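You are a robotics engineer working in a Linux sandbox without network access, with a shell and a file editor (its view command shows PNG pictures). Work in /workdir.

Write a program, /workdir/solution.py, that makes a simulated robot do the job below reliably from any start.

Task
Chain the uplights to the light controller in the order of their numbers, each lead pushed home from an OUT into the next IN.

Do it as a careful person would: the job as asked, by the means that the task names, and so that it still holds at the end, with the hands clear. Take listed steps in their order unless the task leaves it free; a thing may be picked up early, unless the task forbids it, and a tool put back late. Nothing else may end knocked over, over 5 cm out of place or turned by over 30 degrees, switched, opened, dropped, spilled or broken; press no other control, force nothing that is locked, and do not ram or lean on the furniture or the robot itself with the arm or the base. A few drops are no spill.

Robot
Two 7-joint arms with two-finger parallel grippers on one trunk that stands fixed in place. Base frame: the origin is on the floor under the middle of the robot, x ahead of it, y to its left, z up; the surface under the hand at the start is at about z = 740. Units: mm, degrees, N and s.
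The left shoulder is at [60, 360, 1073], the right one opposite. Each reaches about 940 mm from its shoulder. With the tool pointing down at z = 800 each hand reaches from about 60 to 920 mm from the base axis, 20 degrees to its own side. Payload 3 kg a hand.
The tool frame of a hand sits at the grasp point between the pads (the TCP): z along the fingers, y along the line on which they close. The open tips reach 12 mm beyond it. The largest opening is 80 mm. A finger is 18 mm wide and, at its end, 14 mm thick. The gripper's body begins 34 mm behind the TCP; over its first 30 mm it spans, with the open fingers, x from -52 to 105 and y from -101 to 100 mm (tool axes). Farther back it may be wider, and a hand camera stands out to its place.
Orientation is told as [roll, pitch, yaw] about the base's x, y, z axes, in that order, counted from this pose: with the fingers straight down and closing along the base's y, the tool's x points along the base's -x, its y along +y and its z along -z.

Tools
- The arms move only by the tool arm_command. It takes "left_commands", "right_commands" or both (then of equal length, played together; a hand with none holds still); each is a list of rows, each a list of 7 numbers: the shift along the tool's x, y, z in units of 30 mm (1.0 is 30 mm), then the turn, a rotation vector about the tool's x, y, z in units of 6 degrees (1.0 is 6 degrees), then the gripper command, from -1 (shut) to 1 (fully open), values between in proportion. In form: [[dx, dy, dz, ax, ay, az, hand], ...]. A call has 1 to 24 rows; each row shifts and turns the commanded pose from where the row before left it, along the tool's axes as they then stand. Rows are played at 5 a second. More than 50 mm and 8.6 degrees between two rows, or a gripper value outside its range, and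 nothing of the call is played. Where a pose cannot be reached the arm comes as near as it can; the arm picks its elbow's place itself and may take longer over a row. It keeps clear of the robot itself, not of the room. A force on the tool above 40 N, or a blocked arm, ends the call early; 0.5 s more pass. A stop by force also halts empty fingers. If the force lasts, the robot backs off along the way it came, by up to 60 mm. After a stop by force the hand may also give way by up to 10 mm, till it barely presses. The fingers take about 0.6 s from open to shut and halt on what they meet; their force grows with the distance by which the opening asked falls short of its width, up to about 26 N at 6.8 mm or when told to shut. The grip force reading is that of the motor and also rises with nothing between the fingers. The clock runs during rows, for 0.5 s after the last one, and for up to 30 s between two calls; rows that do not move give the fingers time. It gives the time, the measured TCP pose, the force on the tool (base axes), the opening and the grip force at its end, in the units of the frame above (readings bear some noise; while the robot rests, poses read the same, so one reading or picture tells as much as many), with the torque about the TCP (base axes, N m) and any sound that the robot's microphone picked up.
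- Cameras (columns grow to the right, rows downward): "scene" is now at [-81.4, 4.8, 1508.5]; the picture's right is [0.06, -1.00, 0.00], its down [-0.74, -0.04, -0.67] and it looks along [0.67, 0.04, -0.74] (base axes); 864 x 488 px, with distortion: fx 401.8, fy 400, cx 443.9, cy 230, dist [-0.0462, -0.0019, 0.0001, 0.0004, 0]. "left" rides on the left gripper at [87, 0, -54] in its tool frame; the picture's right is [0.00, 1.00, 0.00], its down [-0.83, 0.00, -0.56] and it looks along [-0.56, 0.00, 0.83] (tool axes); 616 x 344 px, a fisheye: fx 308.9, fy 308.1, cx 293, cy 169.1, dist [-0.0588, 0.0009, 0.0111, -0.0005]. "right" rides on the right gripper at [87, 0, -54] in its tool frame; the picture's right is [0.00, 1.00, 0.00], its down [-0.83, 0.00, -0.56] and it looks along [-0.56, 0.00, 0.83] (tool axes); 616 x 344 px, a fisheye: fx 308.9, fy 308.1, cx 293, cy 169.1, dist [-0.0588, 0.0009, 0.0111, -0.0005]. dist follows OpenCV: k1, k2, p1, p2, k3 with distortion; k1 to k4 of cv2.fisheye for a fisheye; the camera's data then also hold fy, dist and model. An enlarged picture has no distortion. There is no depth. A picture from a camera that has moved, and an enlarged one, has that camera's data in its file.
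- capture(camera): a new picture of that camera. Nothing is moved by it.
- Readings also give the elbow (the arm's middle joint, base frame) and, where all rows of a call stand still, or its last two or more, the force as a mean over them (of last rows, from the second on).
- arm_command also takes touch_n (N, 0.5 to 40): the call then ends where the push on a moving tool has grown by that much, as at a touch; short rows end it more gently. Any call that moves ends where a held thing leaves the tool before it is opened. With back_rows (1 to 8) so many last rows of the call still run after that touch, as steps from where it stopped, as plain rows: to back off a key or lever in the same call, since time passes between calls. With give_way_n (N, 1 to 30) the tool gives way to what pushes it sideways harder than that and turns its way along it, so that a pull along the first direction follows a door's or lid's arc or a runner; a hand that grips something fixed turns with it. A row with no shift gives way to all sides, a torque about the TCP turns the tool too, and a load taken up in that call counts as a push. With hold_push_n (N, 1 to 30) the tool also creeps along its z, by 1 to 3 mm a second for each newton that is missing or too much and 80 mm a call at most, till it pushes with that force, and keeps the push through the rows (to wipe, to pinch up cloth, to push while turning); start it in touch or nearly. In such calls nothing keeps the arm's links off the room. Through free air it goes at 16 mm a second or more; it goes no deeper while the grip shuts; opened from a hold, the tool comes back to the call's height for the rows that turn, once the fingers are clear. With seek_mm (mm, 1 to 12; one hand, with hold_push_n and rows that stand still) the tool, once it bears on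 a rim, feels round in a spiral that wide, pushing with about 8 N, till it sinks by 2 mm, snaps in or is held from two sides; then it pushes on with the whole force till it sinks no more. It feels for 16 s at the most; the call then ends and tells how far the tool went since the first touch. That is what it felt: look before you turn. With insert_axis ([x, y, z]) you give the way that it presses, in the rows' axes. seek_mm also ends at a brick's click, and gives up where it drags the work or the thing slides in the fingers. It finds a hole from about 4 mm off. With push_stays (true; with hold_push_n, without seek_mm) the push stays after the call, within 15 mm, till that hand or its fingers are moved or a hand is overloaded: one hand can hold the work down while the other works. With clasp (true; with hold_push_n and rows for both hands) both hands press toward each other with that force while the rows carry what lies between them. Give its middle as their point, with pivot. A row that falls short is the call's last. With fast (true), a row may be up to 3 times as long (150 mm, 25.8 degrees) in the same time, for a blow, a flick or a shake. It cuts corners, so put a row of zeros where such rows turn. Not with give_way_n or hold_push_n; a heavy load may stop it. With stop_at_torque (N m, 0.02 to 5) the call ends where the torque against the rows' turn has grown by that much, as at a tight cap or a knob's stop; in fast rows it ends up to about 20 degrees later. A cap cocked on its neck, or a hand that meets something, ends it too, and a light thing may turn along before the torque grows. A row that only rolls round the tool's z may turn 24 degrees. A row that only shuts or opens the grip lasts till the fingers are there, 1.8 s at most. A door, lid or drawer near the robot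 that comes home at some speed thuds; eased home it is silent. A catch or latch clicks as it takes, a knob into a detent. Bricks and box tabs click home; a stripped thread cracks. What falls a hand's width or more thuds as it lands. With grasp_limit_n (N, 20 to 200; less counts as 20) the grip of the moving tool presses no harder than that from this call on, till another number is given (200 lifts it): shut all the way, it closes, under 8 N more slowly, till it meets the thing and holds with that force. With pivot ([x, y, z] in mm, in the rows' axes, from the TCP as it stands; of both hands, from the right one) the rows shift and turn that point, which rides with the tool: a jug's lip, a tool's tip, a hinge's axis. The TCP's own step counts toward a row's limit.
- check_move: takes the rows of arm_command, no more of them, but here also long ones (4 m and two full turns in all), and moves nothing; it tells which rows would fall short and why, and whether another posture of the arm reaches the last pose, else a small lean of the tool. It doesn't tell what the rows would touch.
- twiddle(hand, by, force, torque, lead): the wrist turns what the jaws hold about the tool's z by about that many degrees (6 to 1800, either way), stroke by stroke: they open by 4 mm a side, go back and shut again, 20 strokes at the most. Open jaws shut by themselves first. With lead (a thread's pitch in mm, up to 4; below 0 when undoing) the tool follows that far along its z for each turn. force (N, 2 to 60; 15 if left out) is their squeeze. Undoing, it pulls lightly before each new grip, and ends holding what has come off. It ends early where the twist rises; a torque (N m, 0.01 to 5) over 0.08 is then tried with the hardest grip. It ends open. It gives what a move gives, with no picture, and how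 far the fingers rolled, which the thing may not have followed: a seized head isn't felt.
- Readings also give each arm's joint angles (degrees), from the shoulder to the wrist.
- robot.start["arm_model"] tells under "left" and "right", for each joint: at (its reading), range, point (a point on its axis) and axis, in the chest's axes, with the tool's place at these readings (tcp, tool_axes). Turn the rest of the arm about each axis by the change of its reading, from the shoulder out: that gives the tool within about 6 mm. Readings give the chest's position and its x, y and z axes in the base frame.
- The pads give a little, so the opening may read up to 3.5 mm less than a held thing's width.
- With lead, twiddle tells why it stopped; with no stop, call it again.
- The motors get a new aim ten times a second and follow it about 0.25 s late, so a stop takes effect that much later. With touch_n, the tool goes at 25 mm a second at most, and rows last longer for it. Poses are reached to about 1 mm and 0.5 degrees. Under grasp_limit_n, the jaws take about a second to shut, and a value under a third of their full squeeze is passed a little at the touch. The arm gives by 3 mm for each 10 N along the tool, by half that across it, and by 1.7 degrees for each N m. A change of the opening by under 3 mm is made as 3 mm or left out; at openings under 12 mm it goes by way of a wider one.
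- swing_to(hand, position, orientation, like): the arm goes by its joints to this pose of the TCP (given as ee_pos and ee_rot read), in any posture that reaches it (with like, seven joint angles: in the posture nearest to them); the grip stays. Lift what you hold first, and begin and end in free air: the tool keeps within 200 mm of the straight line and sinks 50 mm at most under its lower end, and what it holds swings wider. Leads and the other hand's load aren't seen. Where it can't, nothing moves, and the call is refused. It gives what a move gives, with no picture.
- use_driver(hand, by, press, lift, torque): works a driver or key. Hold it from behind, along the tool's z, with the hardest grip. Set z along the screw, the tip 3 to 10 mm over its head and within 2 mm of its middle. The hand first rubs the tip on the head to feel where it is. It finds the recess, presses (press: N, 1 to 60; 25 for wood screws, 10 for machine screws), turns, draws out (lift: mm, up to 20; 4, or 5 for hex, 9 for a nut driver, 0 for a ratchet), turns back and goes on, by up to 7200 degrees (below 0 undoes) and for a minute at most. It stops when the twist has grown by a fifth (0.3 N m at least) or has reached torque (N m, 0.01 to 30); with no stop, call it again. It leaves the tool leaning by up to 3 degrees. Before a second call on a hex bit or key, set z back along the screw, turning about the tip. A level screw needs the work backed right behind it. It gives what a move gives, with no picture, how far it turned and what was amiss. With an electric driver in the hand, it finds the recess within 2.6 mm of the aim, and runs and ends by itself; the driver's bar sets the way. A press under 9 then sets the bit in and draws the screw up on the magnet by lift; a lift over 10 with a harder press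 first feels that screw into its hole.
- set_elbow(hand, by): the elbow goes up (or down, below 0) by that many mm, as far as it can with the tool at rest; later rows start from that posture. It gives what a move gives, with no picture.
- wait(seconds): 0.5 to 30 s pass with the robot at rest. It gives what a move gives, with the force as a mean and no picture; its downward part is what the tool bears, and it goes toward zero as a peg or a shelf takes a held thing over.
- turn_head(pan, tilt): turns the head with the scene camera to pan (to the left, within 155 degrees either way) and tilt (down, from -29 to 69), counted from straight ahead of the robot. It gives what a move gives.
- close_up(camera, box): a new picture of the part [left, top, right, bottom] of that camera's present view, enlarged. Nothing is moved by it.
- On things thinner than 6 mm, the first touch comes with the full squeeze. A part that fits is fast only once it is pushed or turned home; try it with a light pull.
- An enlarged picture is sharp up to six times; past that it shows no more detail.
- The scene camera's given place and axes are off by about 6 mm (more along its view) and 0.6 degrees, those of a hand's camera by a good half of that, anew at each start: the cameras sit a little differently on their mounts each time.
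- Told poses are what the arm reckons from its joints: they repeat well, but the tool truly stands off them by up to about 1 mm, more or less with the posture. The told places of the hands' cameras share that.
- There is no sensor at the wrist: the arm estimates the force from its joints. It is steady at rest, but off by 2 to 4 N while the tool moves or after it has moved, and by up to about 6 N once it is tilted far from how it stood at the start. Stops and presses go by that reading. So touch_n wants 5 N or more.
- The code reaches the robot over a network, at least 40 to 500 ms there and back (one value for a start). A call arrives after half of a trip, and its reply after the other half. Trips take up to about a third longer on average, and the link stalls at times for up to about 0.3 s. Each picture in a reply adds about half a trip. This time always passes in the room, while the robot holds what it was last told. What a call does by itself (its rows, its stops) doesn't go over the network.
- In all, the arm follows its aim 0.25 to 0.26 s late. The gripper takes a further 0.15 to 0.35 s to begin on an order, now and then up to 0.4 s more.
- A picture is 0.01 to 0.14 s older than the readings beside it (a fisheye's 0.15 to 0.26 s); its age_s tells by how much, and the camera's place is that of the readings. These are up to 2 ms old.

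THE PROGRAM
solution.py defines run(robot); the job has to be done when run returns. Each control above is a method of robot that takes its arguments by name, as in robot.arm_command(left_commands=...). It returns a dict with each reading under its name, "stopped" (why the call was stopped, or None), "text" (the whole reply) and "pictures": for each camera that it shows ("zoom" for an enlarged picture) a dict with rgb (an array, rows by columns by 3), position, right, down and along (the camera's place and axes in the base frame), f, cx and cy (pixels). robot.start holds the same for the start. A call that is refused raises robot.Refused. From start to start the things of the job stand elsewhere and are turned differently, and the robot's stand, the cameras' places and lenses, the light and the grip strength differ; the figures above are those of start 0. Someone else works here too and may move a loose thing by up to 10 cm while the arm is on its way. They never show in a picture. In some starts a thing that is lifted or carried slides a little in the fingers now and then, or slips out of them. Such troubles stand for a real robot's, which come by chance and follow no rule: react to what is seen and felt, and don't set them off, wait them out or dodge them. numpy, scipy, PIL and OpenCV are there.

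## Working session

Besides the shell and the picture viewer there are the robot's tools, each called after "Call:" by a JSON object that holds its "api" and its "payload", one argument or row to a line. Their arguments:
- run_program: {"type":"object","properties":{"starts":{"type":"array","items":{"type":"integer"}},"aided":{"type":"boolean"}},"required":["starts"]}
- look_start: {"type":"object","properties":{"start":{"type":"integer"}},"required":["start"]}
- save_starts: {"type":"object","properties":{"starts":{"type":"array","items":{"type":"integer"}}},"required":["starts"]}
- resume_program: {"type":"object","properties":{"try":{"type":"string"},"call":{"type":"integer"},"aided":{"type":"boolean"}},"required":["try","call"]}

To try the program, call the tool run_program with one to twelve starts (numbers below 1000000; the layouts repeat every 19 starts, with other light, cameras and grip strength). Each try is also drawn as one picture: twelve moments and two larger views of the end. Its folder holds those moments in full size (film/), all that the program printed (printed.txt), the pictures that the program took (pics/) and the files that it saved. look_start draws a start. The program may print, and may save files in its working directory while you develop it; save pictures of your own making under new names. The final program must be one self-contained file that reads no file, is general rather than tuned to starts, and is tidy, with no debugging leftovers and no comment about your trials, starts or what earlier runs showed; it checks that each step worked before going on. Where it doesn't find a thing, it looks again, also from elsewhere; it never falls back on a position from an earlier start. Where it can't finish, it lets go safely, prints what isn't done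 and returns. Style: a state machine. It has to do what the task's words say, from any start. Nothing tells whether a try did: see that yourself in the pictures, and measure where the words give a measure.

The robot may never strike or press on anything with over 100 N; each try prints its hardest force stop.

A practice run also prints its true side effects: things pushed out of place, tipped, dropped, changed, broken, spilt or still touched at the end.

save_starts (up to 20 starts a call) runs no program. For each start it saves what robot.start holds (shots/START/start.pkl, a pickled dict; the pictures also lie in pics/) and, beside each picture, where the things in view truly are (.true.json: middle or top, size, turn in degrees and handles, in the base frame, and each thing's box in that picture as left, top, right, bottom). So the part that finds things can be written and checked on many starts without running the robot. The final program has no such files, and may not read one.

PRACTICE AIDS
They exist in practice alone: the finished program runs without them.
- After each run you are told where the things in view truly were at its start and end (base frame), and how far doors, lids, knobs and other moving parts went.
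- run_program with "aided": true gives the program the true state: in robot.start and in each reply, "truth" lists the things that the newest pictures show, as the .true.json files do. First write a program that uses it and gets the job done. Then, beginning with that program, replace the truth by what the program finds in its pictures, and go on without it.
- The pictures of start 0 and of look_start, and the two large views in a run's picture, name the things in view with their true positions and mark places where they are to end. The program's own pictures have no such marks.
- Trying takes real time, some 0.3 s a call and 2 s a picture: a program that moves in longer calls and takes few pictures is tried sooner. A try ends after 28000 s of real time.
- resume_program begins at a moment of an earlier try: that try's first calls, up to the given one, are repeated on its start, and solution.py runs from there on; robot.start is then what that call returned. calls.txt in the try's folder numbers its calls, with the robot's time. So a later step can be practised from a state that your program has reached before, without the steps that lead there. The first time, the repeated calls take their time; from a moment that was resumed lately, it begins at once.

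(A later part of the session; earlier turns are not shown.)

```bash
cd /workdir && cat src/p1_vision.py
```

```text
"""Chain the uplights to the light controller with the three leads.

Units are mm, degrees and N. The frame of a device has its origin on the table under the middle of
its front face, x into the device and z up. A plug is told by the front of its barrel and by the
direction of its pin.
"""
import contextlib
import functools
import itertools

import cv2
import numpy as np
from scipy.ndimage import gaussian_filter1d, map_coordinates, minimum_filter1d
from scipy.optimize import least_squares
from scipy.spatial.distance import cdist
from scipy.spatial.transform import Rotation

TABLE = 740.0
UP = np.array([0.0, 0.0, 1.0])
HANDS = ("left", "right")
SIDE = {"left": 1.0, "right": -1.0}

# The things of the job.
SOCKET_HEIGHT = 50.0
SIZE = {"uplight": (125.0, 125.0, 159.0), "controller": (140.0, 170.0, 90.0)}
PORTS = {"uplight": {"IN": 31.0, "OUT": -31.0}, "controller": {"OUT": -44.8}}
LABEL_HEIGHT, LABEL_RADIUS = 120.7, 22.6
PIN, BARREL, BOOT, CORD = 30.0, 32.0, 12.0, 430.0
BARREL_RADIUS, BOOT_RADIUS, CORD_RADIUS, ROUNDING = 7.3, 4.5, 2.5, 0.6
HUES = {"red": 0.0, "yellow": 48.0, "blue": 222.0}


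# ---------------------------------------------------------------- geometry

def turn(axis, degrees):
    return Rotation.from_rotvec(np.radians(degrees) * np.asarray(axis, float)).as_matrix()


def heading(yaw):
    return np.array([np.cos(np.radians(yaw)), np.sin(np.radians(yaw)), 0.0])


def yaw_of(vector):
    return float(np.degrees(np.arctan2(vector[1], vector[0])))


def wrap(degrees):
    return (degrees + 180.0) % 360.0 - 180.0


def unit(vector):
    return vector / np.linalg.norm(vector, axis=-1, keepdims=True)


def length(vector):
    return float(np.linalg.norm(vector))


def apart(points, others):
    """Seen from above: how far each point is from the nearest of the others."""
    return cdist(points[:, :2], np.reshape(others, (-1, 3))[:, :2]).min(axis=1, initial=999.0)


def corners(middle, half):
    return middle + np.array(list(itertools.product((-1.0, 1.0), repeat=3))) * half


# ---------------------------------------------------------------- pictures

def tint_of(rgb):
    """The colour cast of a picture's prevailing light grey."""
    pixels = rgb.reshape(-1, 3)[::7]
    high, low = pixels.max(axis=1), pixels.min(axis=1)
    grey = pixels[(high - low < 0.3 * high) & (high >= np.median(high))]
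    return np.float32(np.median(grey / grey.mean(axis=1, keepdims=True), axis=0) if len(grey) > 50 else np.ones(3))


class View:
    """A picture with its camera. frame holds the axes of what carried the camera."""

    def __init__(self, picture, frame, mount):
        self.picture, self.frame = picture, frame
        self.rgb = picture["rgb"].astype(np.float32)
        self.bright = cv2.GaussianBlur(self.rgb.mean(axis=2), (0, 0), 0.8)
        self.tint = tint_of(self.rgb)
        self.focal = np.array([picture["f"], picture.get("fy", picture["f"])])
        self.centre = np.array([picture["cx"], picture["cy"]])
        self.remount(mount)

    def remount(self, mount, shift=0.0):
        """Corrects the told camera by a shift and a turn in its carrier's axes."""
        axes = np.array([self.picture[key] for key in ("right", "down", "along")], float)
        self.eye = np.array(self.picture["position"], float) + self.frame @ mount[:3] + shift
        self.axes = axes @ turn(self.frame @ mount[3:], 1.0).T
        return self

    def project(self, points):
        local = (np.asarray(points, float) - self.eye) @ self.axes.T
        across = np.hypot(local[..., 0], local[..., 1]) + 1e-9
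        model, k = self.picture.get("model"), self.picture.get("dist")
        if model == "fisheye":
            t = np.arctan2(across, local[..., 2])
            radius = t * np.polyval([k[3], k[2], k[1], k[0], 1.0], t * t)
        else:
            radius = across / np.maximum(local[..., 2], 1e-3)
            if model == "radial":
                radius = radius * np.polyval([k[1], k[0], 1.0], np.minimum(radius, 1.6) ** 2)
        return local[..., :2] * (radius / across)[..., None] * self.focal + self.centre

    def shows(self, points, border=0.0):
        pixels, (height, width) = self.project(points), self.bright.shape
        return np.all((pixels >= border) & (pixels <= [width - 1 - border, height - 1 - border]), -1)

    def flat(self, points):
        """The colours at a grid of points, smoothed to the grid's pitch."""
        pixels = np.clip(self.project(points), -1e4, 1e4).astype(np.float32)
        row, column = pixels.shape[0] // 2, pixels.shape[1] // 2
        pitch = min(length(pixels[row, column + 1] - pixels[row, column]), 6.0)
        rgb = cv2.GaussianBlur(self.rgb, (0, 0), 0.4 * pitch) if pitch > 1.3 else self.rgb
        return cv2.remap(rgb, pixels[..., 0], pixels[..., 1], cv2.INTER_LINEAR,
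                         borderMode=cv2.BORDER_REPLICATE)


def level_grid(x_range, y_range, z, pitch):
    x, y = np.meshgrid(np.arange(*x_range, pitch), np.arange(*y_range, pitch), indexing="ij")
    return np.stack([x, y, np.full_like(x, z, dtype=float)], axis=-1)


def match(image, templates):
    """Normalised correlations with templates of one size, indexed by their middle; flat regions score nothing."""
    layers, size = cv2.split(image), templates[0].shape[1::-1]
    spread = np.maximum(sum(cv2.blur(layer * layer, size) - cv2.blur(layer, size) ** 2 for layer in layers), 0.0) + 30.0
    scores = []
    for template in templates:
        template = template - template.mean(axis=(0, 1))
        scores.append(sum(cv2.filter2D(layer, -1, part) for layer, part in zip(layers, cv2.split(template / length(template)))))
    return np.stack(scores) / np.sqrt(spread * size[0] * size[1])


def likeness(a, b):
    a, b = a - a.mean(), b - b.mean()
    return float((a * b).sum() / (length(a) * length(b) + 1e-6))


# ---------------------------------------------------------------- devices

class Device:
    def __init__(self, kind, origin, yaw, score=0.0):
        self.kind, self.origin, self.yaw, self.score = kind, np.array(origin, float), yaw, score
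        self.number = 0

    def __str__(self):
        return "uplight %d" % self.number if self.kind == "uplight" else "the controller"

    @property
    def inward(self):
        return heading(self.yaw)

    @property
    def middle(self):
        depth, _, height = SIZE[self.kind]
        return self.world([depth / 2, 0.0, height / 2])

    @property
    def case(self):
        """The corners of the case."""
        return self.middle + corners(0.0, np.array(SIZE[self.kind]) / 2) @ turn(UP, self.yaw).T

    def world(self, points):
        return np.asarray(points, float) @ turn(UP, self.yaw).T + self.origin

    def socket(self, port):
        return self.world([0.0, PORTS[self.kind][port], SOCKET_HEIGHT])

    def moved(self, change):
        other = Device(self.kind, self.origin + change[:3], self.yaw + change[3], self.score)
        other.number = self.number
        return other

    def distance(self, points):
        """Distance of points from the case, below 0 inside it."""
        beyond = np.abs((points - self.middle) @ turn(UP, self.yaw)) - np.array(SIZE[self.kind]) / 2
        return np.linalg.norm(np.maximum(beyond, 0.0), axis=-1) + np.minimum(beyond.max(axis=-1), 0.0)

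    def face(self, view, y_range, z_range, pitch):
        """The front face's brightness as one sees it from the front."""
        y, z = np.meshgrid(np.arange(*y_range, -pitch), np.arange(*z_range, -pitch))
        return view.flat(self.world(np.stack([0 * y, y, z], axis=-1))).max(axis=2), y, z


LEDS = [np.array([62.5, 0.0, 159.0]) + 30.9 * heading(angle) for angle in range(30, 360, 60)]
BUTTONS = [(np.array([56.0, 29.7 * (2 - i), 90.0]), (11.3, 11.9), colour) for i, colour in enumerate(
    [(170, 45, 40), (45, 130, 65), (40, 75, 165), (210, 210, 205), (205, 150, 30)])]
DISPLAY = (np.array([107.5, 32.3, 90.0]), (18.1, 40.8), (35, 33, 35))


def top_template(kind, yaw, pitch):
    """What the top of a device looks like from above, round its middle."""
    reach = pitch * round((54.0 if kind == "uplight" else 62.0) / pitch)
    span = (-reach, reach + pitch / 2)
    local = level_grid(span, span, 0.0, pitch) @ turn(UP, yaw) + [SIZE[kind][0] / 2, 0.0, 0.0]
    if kind == "uplight":
        image = np.where(np.hypot(local[..., 0] - 62.5, local[..., 1]) < 53.0, 135.0, 45.0)
        for led in LEDS:
            image[np.linalg.norm((local - led)[..., :2], axis=-1) < 12.4] = 195.0
    else:
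        image = np.full(local.shape, (128.0, 132.0, 143.0))
        for middle, half, colour in BUTTONS + [DISPLAY]:
            image[np.all(np.abs(local - middle)[..., :2] < half, axis=-1)] = colour
    return cv2.GaussianBlur(image.astype(np.float32), (0, 0), 0.8)


def face_score(view, uplight):
    """How much an uplight's front shows its rings and its label where they should be."""
    image, y, z = uplight.face(view, (56.0, -57.0), (148.0, 30.0), 2.0)
    radius = np.hypot(y, z - LABEL_HEIGHT)
    template = np.where(radius < 13.0, 0.5, radius < LABEL_RADIUS)
    for offset in PORTS["uplight"].values():
        template += np.abs(np.hypot(y - offset, z - SOCKET_HEIGHT) - 11.0) < 1.3
    return likeness(image, cv2.GaussianBlur(template, (0, 0), 1.0))


def find_devices(view, kind, x_range=(480.0, 1100.0), y_range=(-680.0, 680.0), count=3):
    """Devices of one kind whose top the view shows, best first."""
    pitch, (depth, _, height) = 2.5, SIZE[kind]
    grid = level_grid(x_range, y_range, TABLE + height, pitch)
    image = view.flat(grid)
    image = image.mean(axis=2) if kind == "uplight" else image
    yaws = np.arange(-30.0, 30.0, 7.5) if kind == "uplight" else np.arange(-50.0, 51.0, 5.0)
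    scores = match(image, [top_template(kind, yaw, pitch) for yaw in yaws])
    best = np.where(view.shows(grid, 5.0), scores.max(axis=0), -1.0)
    found = []
    for _ in range(count + 2):
        at = np.unravel_index(best.argmax(), best.shape)
        if best[at] < 0.45:
            break
        foot, yaw = grid[at] - height * UP, yaws[scores[:, at[0], at[1]].argmax()]
        turns = np.arange(-60.0, 61.0, 2.0) if kind == "uplight" else [yaw]
        choices = [Device(kind, foot - depth / 2 * heading(angle), float(angle)) for angle in turns]
        for choice in choices:
            choice.score = min(best[at], face_score(view, choice)) if kind == "uplight" else best[at] - 0.25
        found += [device for device in [max(choices, key=lambda choice: choice.score)] if device.score > 0.35]
        best[np.linalg.norm(grid - grid[at], axis=-1) < 90.0] = -1.0
    return sorted(found, key=lambda device: -device.score)[:count]


def find_again(view, uplight, reach):
    """An uplight where its top shows best within reach of its supposed place, with a score for that."""
    grid = level_grid(*[(at - reach - 60.0, at + reach + 60.0) for at in uplight.middle[:2]], TABLE + SIZE["uplight"][2], 2.5)
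    offsets = (grid - uplight.middle) * [1.0, 1.0, 0.0]
    scores = match(view.flat(grid).mean(axis=2), [top_template("uplight", uplight.yaw, 2.5)])[0]
    scores[(np.linalg.norm(offsets, axis=-1) > reach) | ~view.shows(grid, 5.0)] = -1.0
    at = np.unravel_index(scores.argmax(), scores.shape)
    return uplight.moved([*offsets[at], 0.0]), float(scores[at])


DIGITS = {
    1: [[(-8, 8), (1, 13), (1, -13)], [(-8, -12.5), (9, -12.5)]],
    2: [[(-7.5, 7), (-5, 11.5), (0, 13), (5, 11.5), (7.5, 7), (5, 1.5), (-5, -6.5), (-8, -12.5), (8.5, -12.5)]],
    3: [[(-7.5, 8), (-4, 12), (1, 13), (6, 11), (7, 6), (4, 1.5), (-2, 0.5), (5, -1), (8, -6),
         (6, -11), (0, -13), (-5, -11.5), (-8, -7)]],
}


def digit_scores(view, device):
    """How much the label of an uplight looks like each number."""
    image, _, _ = device.face(view, (22.0, -22.5), (LABEL_HEIGHT + 24.0, LABEL_HEIGHT - 24.5), 1.0)
    scores = {}
    for number, strokes in DIGITS.items():
        drawn = np.full((4 * 35, 4 * 27), 255, np.uint8)
        lines = [np.int32([(54 + 4 * x, 70 - 4 * z) for x, z in stroke]) for stroke in strokes]
        cv2.polylines(drawn, lines, False, 0, 20)
        template = cv2.GaussianBlur(cv2.resize(drawn, (27, 35), interpolation=cv2.INTER_AREA), (0, 0), 1.0)
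        scores[number] = float(cv2.matchTemplate(image, np.float32(template), cv2.TM_CCOEFF_NORMED).max())
    return scores


# ---------------------------------------------------------------- plugs on the table

def colourfulness(rgb, colour):
    """From 0 to 1: how surely each pixel has a lead's colour. The picture is white-balanced."""
    hue, saturation, value = cv2.split(cv2.cvtColor(np.float32(rgb), cv2.COLOR_RGB2HSV))
    chroma = saturation * value / (value + 12.0)
    near = np.clip((26.0 - np.abs(wrap(hue - HUES[colour]))) / 8.0, 0.0, 1.0)
    return near * np.clip((chroma - 0.15) / 0.35, 0.0, 1.0)


class Plug:
    def __init__(self, colour, front, axis, score=0.0):
        self.colour, self.front, self.axis, self.score = colour, np.array(front, float), axis, score

    @property
    def yaw(self):
        return yaw_of(self.axis)

    @property
    def middle(self):
        return self.at(-BARREL / 2)

    @property
    def tail(self):
        return self.at(-BARREL - BOOT)

    @property
    def frame(self):
        across = unit(np.cross(UP, self.axis))
        return np.stack([self.axis, across, np.cross(self.axis, across)], axis=1)

    def at(self, along):
        return self.front + np.multiply.outer(along, self.axis)

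    def moved(self, change):
        """Shifted along, across and up, then pitched and turned about the rear of its barrel."""
        axis = self.frame @ turn([0.0, -change[3], change[4]], 1.0)[:, 0]
        return Plug(self.colour, self.at(-BARREL) + self.frame @ change[:3] + BARREL * axis, axis, self.score)

    def distance(self, points):
        """Distance of points from the barrel and the boot."""
        along = np.clip((points - self.front) @ self.axis, BARREL_RADIUS - BARREL - BOOT, 0.0)
        return np.linalg.norm(points - self.at(along), axis=-1) - BARREL_RADIUS


def barrel_filter(yaw, pitch):
    """Weights that answer to a barrel with bare table beside and before it."""
    span = (-pitch * round(30.0 / pitch), pitch * (round(30.0 / pitch) + 0.5))
    along, across, _ = np.abs(np.moveaxis(level_grid(span, span, 0.0, pitch) @ turn(UP, yaw), -1, 0))
    core = (along < 15.0) & (across < 6.5)
    flank = (along < 15.0) & (across > 10.0) & (across < 16.0)
    ends = (along > 20.0) & (along < 26.0) & (across < 8.0)
    return np.float32(core / core.sum() - 0.7 * flank / flank.sum() - 0.5 * ends / ends.sum())


class Ground:
    """A part of the table as one view shows it, laid flat at the height of a lying plug's axis."""

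    def __init__(self, view, x_range, y_range, devices, pitch):
        self.eye, self.pitch = view.eye, pitch
        self.grid = level_grid(x_range, y_range, TABLE + BARREL_RADIUS, pitch)
        image, seen = view.flat(self.grid) / view.tint, np.uint8(view.shows(self.grid))
        for device in devices:
            cells = self.cells(self.lowered(device.case, TABLE + BARREL_RADIUS))
            cv2.fillConvexPoly(seen, cv2.convexHull(np.int32(np.clip(cells[:, ::-1], -1e4, 1e4))), 0)
        self.shade = image.max(axis=2) / np.median(image.max(axis=2))
        self.colours = {colour: colourfulness(image, colour) * seen for colour in HUES}

    def cells(self, points):
        return (points - self.grid[0, 0])[:, :2] / self.pitch

    def lowered(self, points, height):
        """Where the lines of sight through the points reach a height."""
        return self.eye + (points - self.eye) * (self.eye[2] - height) / np.maximum(self.eye[2] - points[:, 2:], 10.0)

    def points(self):
        """Where on the table each lead's colour shows."""
        return {colour: self.lowered(self.grid[layer > 0.4], TABLE + CORD_RADIUS) for colour, layer in self.colours.items()}

    def raised(self, points, plugged):
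        """The points of a cord at the height that it has where it hangs from these plugs."""
        for _ in range(2):
            height = np.interp(apart(points, [plug.tail for plug in plugged]), (40.0, 200.0, 300.0), (SOCKET_HEIGHT, 22.0, CORD_RADIUS))
            points = self.lowered(points, TABLE + height[:, None])
        return points

    def pieces(self, colour):
        """Into how many parts a colour falls."""
        areas = cv2.connectedComponentsWithStats(np.uint8(self.colours[colour] > 0.35))[2][1:, cv2.CC_STAT_AREA]
        return int((areas * self.pitch ** 2 > 20.0).sum())

    def plugs(self, colour):
        """The plugs of one colour, best first."""
        layer, found = self.colours[colour], []
        thick = np.argwhere(cv2.blur(layer, (round(12.0 / self.pitch),) * 2) > 0.45)
        if len(thick) == 0:
            return found
        low, high = np.maximum(thick.min(axis=0) - round(32.0 / self.pitch), 0), thick.max(axis=0) + round(32.0 / self.pitch)
        grid, part = (array[low[0]:high[0], low[1]:high[1]] for array in (self.grid, layer))
        yaws = np.arange(0.0, 180.0, 7.5)
        scores = np.stack([cv2.filter2D(part, -1, barrel_filter(yaw, self.pitch)) for yaw in yaws])
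        best = scores.max(axis=0)
        while best.max() > 0.5 and len(found) < 4:
            at = np.unravel_index(best.argmax(), best.shape)
            middle, axis = grid[at], heading(yaws[scores[:, at[0], at[1]].argmax()])

            def mean(image, stretch):
                return float(map_coordinates(image, self.cells(middle + np.outer(stretch, axis)).T, order=1, mode="nearest").mean())

            boot, cord = np.arange(20.0, 27.0), np.arange(31.0, 44.0)
            forward = mean(self.shade, boot) - mean(self.shade, -boot) + mean(layer, -cord) - mean(layer, cord)
            axis = axis if forward > 0 else -axis
            found.append(Plug(colour, middle + BARREL / 2 * axis, axis, float(best[at])))
            along, across = np.abs((grid - middle) @ axis), np.abs((grid - middle) @ np.cross(UP, axis))
            best[(np.hypot(along, across) < 14.0) | (across + 0.2 * along < 11.0)] = -1.0
        return found
```

```bash
cd /workdir && cat src/p2_fit.py
```

```text
# ---------------------------------------------------------------- fitting models to edges
# Edges are an array of (point, tangent, direction of the brighter side).

def circle_edges(middle, u, v, radius, outward, count=28):
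    angles = np.linspace(0.0, 2 * np.pi, count, endpoint=False)
    radial = np.outer(np.cos(angles), u) + np.outer(np.sin(angles), v)
    return np.stack([middle + radius * radial, np.cross(np.cross(u, v), radial), outward * radial], axis=1)


def line_edges(start, end, brighter, count=7):
    points = np.linspace(start, end, count)
    return np.stack(np.broadcast_arrays(points, unit(points[-1] - points[0]), brighter), axis=1)


def rectangle_edges(middle, half):
    x, y = np.eye(3)[:2] * np.array(half)[:, None]
    return np.concatenate([line_edges(middle + a - 0.7 * b, middle + a + 0.7 * b, unit(a))
                           for a, b in ((x, y), (-x, y), (y, x), (-y, x))])


def own_edges(kind):
    """The edges on the front and on the top of a device, in its own frame."""
    x, y, z = np.eye(3)
    sockets = [np.array([0.0, offset, SOCKET_HEIGHT]) for offset in PORTS[kind].values()]
    if kind == "controller":
        return (circle_edges(sockets[0], y, z, 11.9, 1.0, 56),
                np.concatenate([rectangle_edges(middle, half) for middle, half, _ in BUTTONS + [DISPLAY]]))
    rings = [circle_edges(socket, y, z, *ring) for socket in sockets for ring in ((12.1, -1.0), (10.0, 1.0))]
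    return (np.concatenate(rings + [circle_edges(LABEL_HEIGHT * z, y, z, LABEL_RADIUS, -1.0)]),
            np.concatenate([circle_edges(led, x, y, 12.4, -1.0, 20) for led in LEDS]))


OWN_EDGES = {kind: own_edges(kind) for kind in SIZE}


def placed(edges, origin, frame):
    edges = edges @ frame.T
    edges[:, 0] += origin
    return edges


def device_edges(device, with_top):
    front, top = OWN_EDGES[device.kind]
    return placed(np.concatenate([front, top]) if with_top else front, device.origin, turn(UP, device.yaw))


def sample(image, pixels):
    return map_coordinates(image, [pixels[..., 1], pixels[..., 0]], order=1, mode="nearest")


def find_edges(view, image, edges, reach, contrast):
    """Where, within reach of each edge, the image steps up: the pixels, their normals, which are sure."""
    points = edges[:, 0]
    pixels = view.project(points)
    normals = unit((view.project(points + 0.1 * edges[:, 1]) - pixels)[:, ::-1] * [1.0, -1.0] + 1e-12)
    normals *= np.sign(((view.project(points + 0.1 * edges[:, 2]) - pixels) * normals).sum(axis=1))[:, None]
    span = np.maximum(reach * view.focal[0] / np.linalg.norm(points - view.eye, axis=1), 2.5)
    offsets = span[:, None] * np.linspace(-1.0, 1.0, 41)
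    slope = gaussian_filter1d(sample(image, pixels[:, None] + offsets[..., None] * normals[:, None]), 1.5, order=1)
    steepest = slope.argmax(axis=1)
    each, inner = np.arange(len(points)), np.clip(steepest, 1, 39)
    before, peak, after = (slope[each, inner + i] for i in (-1, 0, 1))
    between = np.clip(0.5 * (before - after) / (before - 2 * peak + after - 1e-9), -1.0, 1.0)
    pixels = pixels + (offsets[each, inner] + between * span / 20.0)[:, None] * normals
    step = sample(image, pixels + 2.0 * normals) - sample(image, pixels - 2.0 * normals)
    return pixels, normals, (steepest == inner) & (step > contrast) & view.shows(points, 4.0)


def fit_edges(model, slack, reaches, contrast, tolerance=1.0):
    """The change that lays a model on its pictures, and which edges then agree with them.

    model(change) gives a (view, image, edges) for each picture; slack is how far each entry of the
    change is expected to go; tolerance is in pixels."""
    change = np.zeros(len(slack))
    for reach in reaches:
        pixels, normals, sure = map(np.concatenate, zip(*[find_edges(*part, reach, contrast) for part in model(change)]))

        def misses(trial):
            drawn = np.concatenate([view.project(edges[:, 0]) for view, _, edges in model(trial)])
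            return ((drawn - pixels) * normals).sum(axis=1) / tolerance

        def cost(trial):
            miss = misses(trial)[sure]
            return np.concatenate([np.sign(miss) * np.sqrt(np.log1p(miss * miss)), trial / slack])

        change = least_squares(cost, change, x_scale=slack, max_nfev=12).x
    return change, sure & (np.abs(misses(change)) < 1.5)


def locate_device(view, device, reach, from_above):
    """The device as it lies best on the edges near its supposed place, and the share that agree.

    A view from the front tells little about its turn, which is then kept nearly as it is."""
    shifts = level_grid((-reach, reach + 0.1), (-reach, reach + 0.1), 0.0, 1.0).reshape(-1, 1, 3)
    best = (-np.inf, device)
    for yaw in (0.0, -4.0, 4.0) if from_above else (0.0,):
        edges = device_edges(device.moved([0.0, 0.0, 0.0, yaw]), from_above)[::2]
        bright, dark = (sample(view.bright, view.project(shifts + edges[:, 0] + side * edges[:, 2])) for side in (1, -1))
        scores = np.clip(bright - dark, -10.0, 40.0).mean(axis=1)
        if scores.max() > best[0]:
            best = (scores.max(), device.moved([*shifts[scores.argmax(), 0], yaw]))
    rough, slack = best[1], np.array([3.0, 3.0, 0.2, 3.0] if from_above else [3.0, 3.0, 1.0, 0.15])
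    change, agree = fit_edges(lambda change: [(view, view.bright, device_edges(rough.moved(change), from_above))],
                              slack, (2.5, 1.5, 1.0), 12.0)
    return rough.moved(change), float(agree.mean())


def calibrate_hand(views, device):
    """A hand camera's error on its mount, the pose of the device that it saw, and the share that agree."""
    def model(change):
        edges = device_edges(device.moved(change[6:10]), True)
        return [(view.remount(change[:6], shift), view.bright, edges)
                for view, shift in zip(views, change[10:].reshape(-1, 3))]

    slack = np.array([3.0] * 3 + [0.35] * 3 + [5.0, 5.0, 0.3, 3.0] + [0.4] * 3 * len(views))
    change, agree = fit_edges(model, slack, (5.0, 3.0, 1.5, 1.0), 12.0)
    return change[:6], device.moved(change[6:10]), float(agree.mean())


def calibrate_head(view, seen, measured):
    """The scene camera's error, from devices as its view had them and as the hands measured them."""
    slack = np.array([6.0, 6.0, 12.0, 0.6, 0.6, 0.6])
    pixels = view.project(np.concatenate([device_edges(device, True)[::8, 0] for device in seen]))
    edges = np.concatenate([device_edges(device, True) for device in measured])
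    points = np.concatenate([device_edges(device, True)[::8, 0] for device in measured])
    rough = least_squares(lambda mount: np.append(view.remount(mount).project(points) - pixels, mount / slack),
                          np.zeros(6), x_scale=slack).x
    change, agree = fit_edges(lambda change: [(view.remount(rough + change), view.bright, edges)],
                              slack / 2, (3.0, 1.5), 12.0, 0.6)
    return rough + change, float(agree.mean())


def barrel_edges(plug, eye):
    """The outline of a plug's barrel and of the foot of its boot, seen from eye, in the plug's frame."""
    x, y, z = np.eye(3)
    eye = (eye - plug.front) @ plug.frame
    middle, parts = -BARREL / 2 * x, []
    for cap in (x, -x):
        rim = circle_edges(middle + (BARREL / 2 - ROUNDING) * cap, y, z, BARREL_RADIUS - ROUNDING, 1.0, 48)
        sight = unit(eye - rim[:, 0])
        on_side, on_cap = (sight * rim[:, 2]).sum(axis=1, keepdims=True), sight @ cap[:, None]
        outward = unit(np.abs(on_cap) * rim[:, 2] + np.abs(on_side) * cap)
        rim[:, 0], rim[:, 2] = rim[:, 0] + ROUNDING * outward, -outward
        parts.append(rim[(on_side * np.sign(on_cap))[:, 0] < 0.0])
    toward = unit(eye * [0.0, 1.0, 1.0])
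    if abs(unit(eye - middle)[0]) < 0.9:
        parts += [line_edges(BARREL_RADIUS * side - 2.0 * x, BARREL_RADIUS * side - (BARREL - 2.0) * x, -side, 16)
                  for side in (np.cross(toward, x), np.cross(x, toward))]
    else:
        foot = circle_edges(-BARREL * x, y, z, BOOT_RADIUS, 1.0, 36)
        parts.append(foot[foot[:, 2] @ toward > -0.2])
    return np.concatenate(parts)


def hue_image(view, colour):
    """How strongly each pixel shows a lead's colour."""
    hue = np.cos(np.radians(HUES[colour] - np.array([0.0, 120.0, 240.0])))
    return np.maximum(cv2.GaussianBlur(view.rgb, (0, 0), 1.0) / view.tint @ hue, 0.0)


def between_fingers(edges):
    return edges[np.abs(edges[:, 0, 1]) < BARREL_RADIUS - 1.2]


def fit_plug(view, plug, slack, reaches, choose=np.asarray):
    """The plug as it lies best on its barrel's outline, or on a chosen part of it, and the share that agrees.

    slack holds the shifts along, across and up, then pitch and yaw."""
    image, edges = hue_image(view, plug.colour), choose(barrel_edges(plug, view.eye))

    def model(change):
        moved = plug.moved(change)
        return [(view, image, placed(edges, moved.front, moved.frame))]

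    change, agree = fit_edges(model, np.array(slack), reaches, 12.0, 1.5)
    return plug.moved(change), float(agree.mean())


def fit_held(view, plug):
    """The plug between the fingers, which may have slid or tipped from its supposed place, and the share that agrees."""
    image, alongs, choices = hue_image(view, plug.colour), np.arange(-12.0, 13.0, 4.0), []
    for up, pitch in itertools.product(np.arange(-12.0, 14.0, 0.8), np.arange(-20.0, 21.0, 4.0)):
        rough = plug.moved([0.0, 0.0, up, pitch, 0.0])
        edges = placed(between_fingers(barrel_edges(rough, view.eye)), rough.front, rough.frame)
        points = edges[:, 0] + np.outer(alongs, rough.axis)[:, None]
        inside, outside = (sample(image, view.project(points + side * edges[:, 2])) for side in (0.9, -0.9))
        scores = np.clip(inside - outside, -20.0, 40.0).mean(axis=1)
        choices.append((scores.max(), rough.moved([alongs[scores.argmax()], 0.0, 0.0, 0.0, 0.0])))
    fits = [fit_plug(view, rough, (2.0, 2.0, 2.0, 3.0, 0.5), (3.0, 1.5, 0.8), between_fingers)
            for rough in (plug, max(choices, key=lambda choice: choice[0])[1])]
    return fits[1] if fits[1][1] > fits[0][1] + 0.05 else fits[0]
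```

```bash
cd /workdir && cat src/p3_arm.py
```

```text
# ---------------------------------------------------------------- the hand and the room it needs
# A pose is the tool's position and its axes. The hand leans back by TILT when it holds a plug, so
# that it stays clear of a device's face when the plug is home.

TILT, GRIP_BACK, GRIP_HEIGHT = 28.0, 31.5, 16.0
GRIP_POINT = -GRIP_BACK + (GRIP_HEIGHT - BARREL_RADIUS) * np.tan(np.radians(TILT))
CARRY_HEIGHT, ABOVE_ALL, SWING_HEIGHT = TABLE + 85.0, TABLE + 190.0, TABLE + 270.0
CAMERA, CAMERA_LEAN = np.array([87.0, 0.0, -54.0]), 34.2
SPARE_REACH, GOOD_ROOM = 12.0, 12.0


class Setback(Exception):
    """A step didn't come out as it should."""


def hand_axes(yaw, tilt=TILT, roll=0.0):
    return turn(UP, yaw) @ turn([1, 0, 0], roll) @ turn([0, 1, 0], -tilt) @ np.diag([-1.0, 1.0, -1.0])


def looking(eye, yaw, tilt):
    axes = hand_axes(yaw, tilt)
    return eye - axes @ CAMERA, axes


def shifted(pose, by):
    return pose[0] + by, pose[1]


def at_height(pose, z):
    return shifted(pose, (z - pose[0][2]) * UP)


def drawn_back(pose, by):
    return shifted(pose, -by * pose[1][:, 2])


def spin_between(axes, other):
    return np.degrees(Rotation.from_matrix(axes.T @ other).as_rotvec())


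def alike(pose, other, distance, angle):
    return length(pose[0] - other[0]) < distance and length(spin_between(pose[1], other[1])) < angle


def steps(start, goal, step, angle):
    """Evenly spaced poses from start to goal, without the first."""
    spin = spin_between(start[1], goal[1])
    count = int(max(length(goal[0] - start[0]) / step, length(spin) / angle)) + 1
    return [(start[0] + share * (goal[0] - start[0]), start[1] @ turn(spin, share))
            for share in np.arange(1, count + 1) / count]


class Hold:
    """How a plug sits in the hand, in the tool's axes."""

    def __init__(self, plug, pose):
        self.colour = plug.colour
        self.front, self.axis = (plug.front - pose[0]) @ pose[1], plug.axis @ pose[1]

    def plug(self, pose):
        return Plug(self.colour, pose[0] + pose[1] @ self.front, pose[1] @ self.axis)

    def pose(self, front, yaw, roll=0.0, along=GRIP_POINT):
        """The hand's pose that has the plug at front and pointing to yaw.

        A plug can pitch between the pads; it is then in place at the point that along names."""
        axes = hand_axes(yaw, TILT, roll)
        return front + along * heading(yaw) - axes @ (self.front + along * self.axis), axes


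def proper_hold(colour):
    return Hold(Plug(colour, [GRIP_BACK, 0.0, BARREL_RADIUS], heading(0.0)), (GRIP_HEIGHT * UP, hand_axes(0.0)))


def balls(x, y, z, radius):
    return np.array(list(itertools.product(x, y, z, [radius])), float)


HAND_BODY = np.concatenate([
    balls((-9, 9), np.linspace(-91, 91, 27), np.linspace(-102, -45, 8), 10),
    balls((-48, -32), (-13, 0, 13), (-80, -66, -52), 4),
    balls((85, 93, 100), (-4, 4), (-74, -62), 10),
    balls((0,), (0,), (-150, -165), 44),
    balls((0,), (0,), (-205, -235), 55),
])


def clearance(pose, opening, obstacles, hold=None):
    """The gap between the hand, with the plug it holds, and the obstacles or the table."""
    fingers = [balls((0,), (y, -y), z, radius) for y, z, radius in (
        (opening / 2 + 6, (4, -6), 10), (opening / 2 + 12, (-18, -30), 12))]
    pin = [] if hold is None else [np.array([[*(hold.front + along * hold.axis), 5.0] for along in (0, 12, 25)])]
    parts = np.concatenate([HAND_BODY] + fingers + pin)
    points = parts[:, :3] @ pose[1].T + pose[0]
    gaps = [(thing.distance(points) - parts[:, 3]).min() for thing in obstacles]
    return float(min(gaps + [(points[:len(HAND_BODY), 2] - HAND_BODY[:, 3]).min() - TABLE]))


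def path_clearance(poses, opening, obstacles, hold=None):
    return min(clearance(pose, opening, obstacles, hold)
               for a, b in zip(poses, poses[1:]) for pose in steps(a, b, 12.0, 6.0))


def clearest(paths, opening, obstacles, hold=None):
    """The first of these paths that is about as clear as its ends are, else the clearest."""
    enough = min(13.0, *(clearance(paths[0][end], opening, obstacles, hold) for end in (0, -1))) - 1.0
    gaps = []
    for path in paths:
        gaps.append(path_clearance(path, opening, obstacles, hold))
        if gaps[-1] >= enough:
            break
    return paths[int(np.argmax(gaps))]


def route(start, goal, opening, obstacles, hold=None):
    """Poses that lead to goal clear of the obstacles: straight, else round them on the robot's side."""
    paths = [[start, goal]]
    for back in (0.0, 30.0, 60.0, 100.0, 150.0):
        x = min(start[0][0], goal[0][0]) - back
        paths.append([start] + [shifted(pose, [x - pose[0][0], 0.0, 0.0]) for pose in (start, goal)] + [goal])
    return clearest(paths, opening, obstacles, hold)[1:]


def way_up(pose, height, opening, obstacles, hold=None):
    """Poses that lead from pose back along the fingers and then up to a height."""
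    near = drawn_back(pose, 30.0)
    tops = [at_height(shifted(near, [-back, side, 0.0]), max(height, near[0][2]))
            for back in (15.0, 50.0, 100.0) for side in (0.0, -0.6 * back, 0.6 * back)]
    return [near, clearest([[near, top] for top in tops], opening, obstacles, hold)[-1]]


def roll_and_twist(hold, seat, obstacles):
    """The roll about the plug's axis that lets the hand past the obstacles, the twist it has room for, and a mark for that room."""
    rolls = np.arange(-54.0, 55.0, 1.5)
    entry, half_in, home = ([clearance(hold.pose(seat.at(along), seat.yaw, roll), 2 * BARREL_RADIUS, obstacles) for roll in rolls]
                            for along in (-34.0, -15.0, 0.0))
    choices = []
    for reach in range(1, 9):
        least = np.minimum(entry, minimum_filter1d(np.minimum(half_in, home), 2 * reach + 1, mode="constant", cval=-99.0))
        marks = np.interp(least, (-99.0, 0.0, 3.0, 12.0), (-250.0, 0.0, 3.45, 4.8)) + 0.6 * reach - 0.01 * np.abs(rolls)
        choices.append((marks.max(), rolls[marks.argmax()], 1.5 * reach))
    mark, roll, twist = max(choices)
    return roll, twist, mark


# ---------------------------------------------------------------- the robot

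class Linkage:
    """An arm's joints and links, for choosing a posture in which it follows a path well."""

    def __init__(self, model, chest):
        self.at, self.range = np.array(model["at"]), np.array(model["range"])
        self.points, self.axes = np.array(model["point"]) + chest, unit(np.array(model["axis"]))
        self.tool = np.array(model["tcp"]) + chest, np.array(model["tool_axes"]).T
        self.shoulder = self.points[0]
        self.outmost = abs(self.shoulder[1]) + 80.0

    def forward(self, angles):
        """The tool's pose, the elbow's place and the Jacobian at these angles."""
        spins = Rotation.from_rotvec(np.radians(angles - self.at)[:, None] * self.axes).as_matrix()
        frame, origin, points, axes = np.eye(3), np.zeros(3), [], []
        for point, axis, spin in zip(self.points, self.axes, spins):
            points.append(origin + frame @ point)
            axes.append(frame @ axis)
            origin, frame = origin + frame @ (point - spin @ point), frame @ spin
        position = origin + frame @ self.tool[0]
        return (position, frame @ self.tool[1]), points[3], np.hstack([np.cross(axes, position - points) / 300.0, axes]).T

    def toward(self, angles, pose, rounds):
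        """The angles that take the tool to a pose with the least motion, and the room that they leave.

        Room is the least of the margins, in degrees or their like: to the joints' ends, to a straight
        wrist, to singular postures, and to the elbow's outmost place."""
        for _ in range(rounds):
            now, elbow, jacobian = self.forward(angles)
            miss = np.append((pose[0] - now[0]) / 300.0, np.radians(now[1] @ spin_between(now[1], pose[1])))
            step = jacobian.T @ np.linalg.solve(jacobian @ jacobian.T + 1e-4 * np.eye(6), miss)
            angles = angles + np.degrees(step) / max(1.0, length(step) / 0.6)
        return angles, min((angles - self.range[:, 0]).min(), (self.range[:, 1] - angles).min() + 5.0,
                           angles[5] / 2 + 15.0, 150.0 * np.linalg.svd(jacobian, compute_uv=False)[-1],
                           (self.outmost - elbow[1] * np.sign(self.shoulder[1])) / 2,
                           99.0 - 3000.0 * length(miss))

    def room_along(self, angles, path):
        least = np.inf
        for pose in [pose for a, b in zip(path, path[1:]) for pose in steps(a, b, 70.0, 14.0)]:
            angles, room = self.toward(angles, pose, 3)
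            least = min(least, room)
            if least < -20.0:
                break
        return least

    def postures(self, pose):
        """Postures that reach a pose, with the elbow swung to all its places."""
        found = []
        for swing, wrist in itertools.product((-40.0, 20.0, 80.0), (-60.0, 60.0)):
            seed = np.array([swing + 15.0, 20.0 + 0.4 * abs(swing), -0.8 * swing, 130.0, wrist, 60.0, 0.0])
            first = self.toward(seed, pose, 9)[0]
            for sense in (1.0, -1.0):
                angles, drift = first, sense * np.linalg.svd(self.forward(first)[2])[2][-1]
                for _ in range(16):
                    angles, room = self.toward(angles + 22.0 * drift, pose, 2)
                    free = np.linalg.svd(self.forward(angles)[2])[2][-1]
                    drift = free * np.sign(free @ drift)
                    if room > 5.0 and all(length(angles - other) > 15.0 for other in found):
                        found.append(angles)
        return found

    def best_postures(self, path, present):
        """The most room that a path can have, and a few unlike postures to begin it in, the best first."""
        choices = [(min(self.room_along(angles, path), 30.0), angles) for angles in self.postures(path[0])]
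        choices.sort(key=lambda choice: 0.02 * length(choice[1] - present) - choice[0])
        best = []
        for room, angles in choices:
            if room > min(choices[0][0] - 1.0, 5.0) and all(length(angles - other) > 45.0 for other in best):
                best.append(angles)
        return choices[0][0] if choices else -99.0, best[:4]


class Line:
    """The line to the robot. It keeps the latest readings and what was heard."""

    def __init__(self, robot):
        self.robot, self.reading, self.sounds = robot, robot.start, []

    def order(self, control, **arguments):
        self.reading = getattr(self.robot, control)(**arguments)
        self.sounds.append(str(self.reading.get("heard") or ""))
        return self.reading

    def heard(self, sound):
        return any(sound in text for text in self.sounds)

    def capture(self, camera):
        return self.robot.capture(camera=camera)["pictures"][camera]

    def close_up(self, camera, whole, points, aspect):
        """An enlarged picture of that part of the whole view in which the points lie."""
        size = np.array(whole.bright.shape[::-1], float)
        pixels = np.clip(whole.project(points), 0.0, size)
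        low, high = pixels.min(axis=0), pixels.max(axis=0)
        half = np.minimum(np.array([aspect, 1.0]) * ((high - low) / [aspect, 1.0]).max(), size - 1.0) / 2
        middle = np.clip((low + high) / 2, half + 0.1, size - half - 0.1)
        box = [float(edge) for edge in (*(middle - half), *(middle + half))]
        return self.robot.close_up(camera=camera, box=box)["pictures"]["zoom"]


class Head:
    def __init__(self, line):
        self.line, self.mount, self.direction, self.whole = line, np.zeros(6), None, None

    def look(self, direction, points=None):
        """What the scene camera sees with the head at this pan and tilt; enlarged round any points."""
        if direction != self.direction:
            self.line.order("turn_head", pan=direction[0], tilt=direction[1])
        if direction != self.direction or points is None:
            picture = self.line.capture("scene")
            frame = np.array([picture[key] for key in ("right", "down", "along")], float).T
            self.direction, self.whole = direction, View(picture, frame, self.mount)
        if points is None:
            return self.whole
        picture = self.line.close_up("scene", self.whole.remount(self.mount), points, 16.0 / 9.0)
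        return View(picture, self.whole.frame, self.mount)


class Arm:
    def __init__(self, line, name):
        self.line, self.name = line, name
        self.asked = 80.0
        self.mount = np.zeros(6)
        self.first_pose, self.first_picture = self.pose, line.reading["pictures"][name]
        self.linkage = Linkage(line.reading["arm_model"][name], np.array(line.reading["chest position"]))
        self.rest = (np.array([380.0, 340.0 * SIDE[name], 1200.0]), hand_axes(0.0, 0.0))

    def read(self, what):
        return np.array(self.line.reading[self.name + "_" + what], float)

    @property
    def pose(self):
        angles = Rotation.from_euler("xyz", self.read("ee_rot"), degrees=True)
        return self.read("ee_pos"), angles.as_matrix() @ hand_axes(0.0, 0.0)

    @property
    def opening(self):
        return float(self.read("opening"))

    @property
    def angles(self):
        return self.read("joint angles")

    def keep_off(self, wall):
        """Keeps the resting hand and the elbow away from a wall on this arm's side."""
        self.rest[0][1] = SIDE[self.name] * min(340.0, abs(wall.y) - 260.0)
        self.linkage.outmost = min(440.0, abs(wall.y) - 70.0)

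    def spare_reach(self, pose):
        """How much farther the arm could stretch at this pose, from the lengths of its links."""
        wrist = pose[0] - 207.0 * pose[1][:, 2] - self.linkage.shoulder
        along = wrist @ pose[1][:, 2]
        return 717.0 - float(np.hypot(along, length(wrist - along * pose[1][:, 2]) - 88.0))

    def reaches(self, pose):
        return self.spare_reach(pose) > SPARE_REACH and abs(yaw_of(np.cross(pose[1][:, 1], UP))) < 110.0

    def row(self, shift=(0.0, 0.0, 0.0), spin=(0.0, 0.0, 0.0)):
        return [float(value) for value in (*np.divide(shift, 30.0), *np.divide(spin, 6.0), self.asked / 40.0 - 1.0)]

    def play(self, rows, **options):
        """Plays the rows and tells why they were stopped, if they were."""
        for first in range(0, len(rows), 24):
            reply = self.line.order("arm_command", **{self.name + "_commands": rows[first:first + 24]}, **options)
            if reply["stopped"]:
                return reply["stopped"]
        return None

    def trace(self, poses, **options):
        """Makes the steps that lie between the poses, from wherever the arm was last sent."""
        return self.play([self.row((b[0] - a[0]) @ a[1], spin_between(a[1], b[1]))
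                          for a, b in zip(poses, poses[1:])], **options)

    def follow(self, path, step, **options):
        poses = [self.pose]
        for goal in path:
            poses += steps(poses[-1], goal, step, min(7.5, step / 3.0))
        return self.trace(poses, **options)

    def is_at(self, pose, distance=2.5, angle=1.5):
        return alike(self.pose, pose, distance, angle)

    def move(self, *path, step=35.0, **options):
        stopped = self.follow(path, step, **options)
        if not stopped and not self.is_at(path[-1]):
            stopped = self.follow(path[-1:], step, **options)
        if stopped or not self.is_at(path[-1]):
            raise Setback("the %s arm didn't arrive: %s" % (self.name, stopped or "it fell short"))

    def settle(self, pose):
        for _ in range(2):
            if not self.is_at(pose, 0.6, 0.5):
                self.follow([pose], 10.0)

    def feel_to(self, pose, step, force=7.0):
        """Goes to the pose slowly, halting at a touch, and tells by how much it stayed short."""
        self.follow([pose], step, touch_n=force)
        return length(self.pose[0] - pose[0])

    def grip(self, opening):
        self.asked = float(opening)
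        self.play([self.row()])

    def travel(self, pose):
        """From above the devices to another pose above them."""
        height = max(self.pose[0][2], pose[0][2])
        self.move(at_height(self.pose, max(self.pose[0][2], ABOVE_ALL)), at_height(pose, (height + pose[0][2]) / 2), pose)

    def overview(self, plug):
        """A pose high above a plug from which the hand's camera sees it."""
        yaw = float(np.clip(plug.yaw, -60.0, 60.0))
        poses = [at_height((plug.middle - back * heading(way), hand_axes(way, tilt)), SWING_HEIGHT)
                 for back, tilt in ((20.0, -10.0), (70.0, 0.0), (120.0, 12.0), (170.0, 24.0)) for way in (yaw, 0.0)]
        return next((pose for pose in poses if self.spare_reach(pose) > 50.0), poses[-1])

    def swing(self, pose, postures):
        """From high above the table to another such pose, in the first of the postures that the arm can get into."""
        orientation = Rotation.from_matrix(pose[1] @ hand_axes(0.0, 0.0)).as_euler("xyz", degrees=True)
        for _ in range(2):
            for angles in postures:
                with contextlib.suppress(self.line.robot.Refused):
                    self.line.order("swing_to", hand=self.name, position=pose[0].tolist(),
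                                    orientation=orientation.tolist(), like=angles.tolist())
                    return
            if self.is_at(pose):
                return
            self.follow([pose], 45.0)

    def prepare(self, path):
        """High above the table: changes the posture if the arm wouldn't follow a path well in this one."""
        path = [self.pose] + path
        room = self.linkage.room_along(self.angles, path)
        if room < GOOD_ROOM / 2:
            better, postures = self.linkage.best_postures(path, self.angles)
            if better > room + 4.0:
                self.swing(self.pose, postures)

    def park(self):
        """From above the devices to the arm's resting posture, out of the scene camera's view."""
        upright = self.linkage.toward(np.array([0.0, -45.0, 0.0, 140.0, 0.0, 85.0, 0.0]), self.rest, 9)[0]
        if self.pose[0][2] < SWING_HEIGHT - 5.0:
            self.follow([at_height(self.pose, SWING_HEIGHT)], 45.0)
        if not self.is_at(self.rest, 30.0, 5.0) or np.abs(self.angles - upright).max() > 30.0:
            self.swing(self.rest, [upright])

    def look(self, points=None):
        """What the hand's camera sees once the arm is at rest; enlarged round any points."""
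        self.play([self.row()] * 2)
        position, axes = self.pose
        if points is None:
            return View(self.line.capture(self.name), axes, self.mount)
        then = (points - position) @ axes @ self.first_pose[1].T + self.first_pose[0]
        whole = View(self.first_picture, axes, np.zeros(6))
        return View(self.line.close_up(self.name, whole, then, 1.0), axes, self.mount)
```

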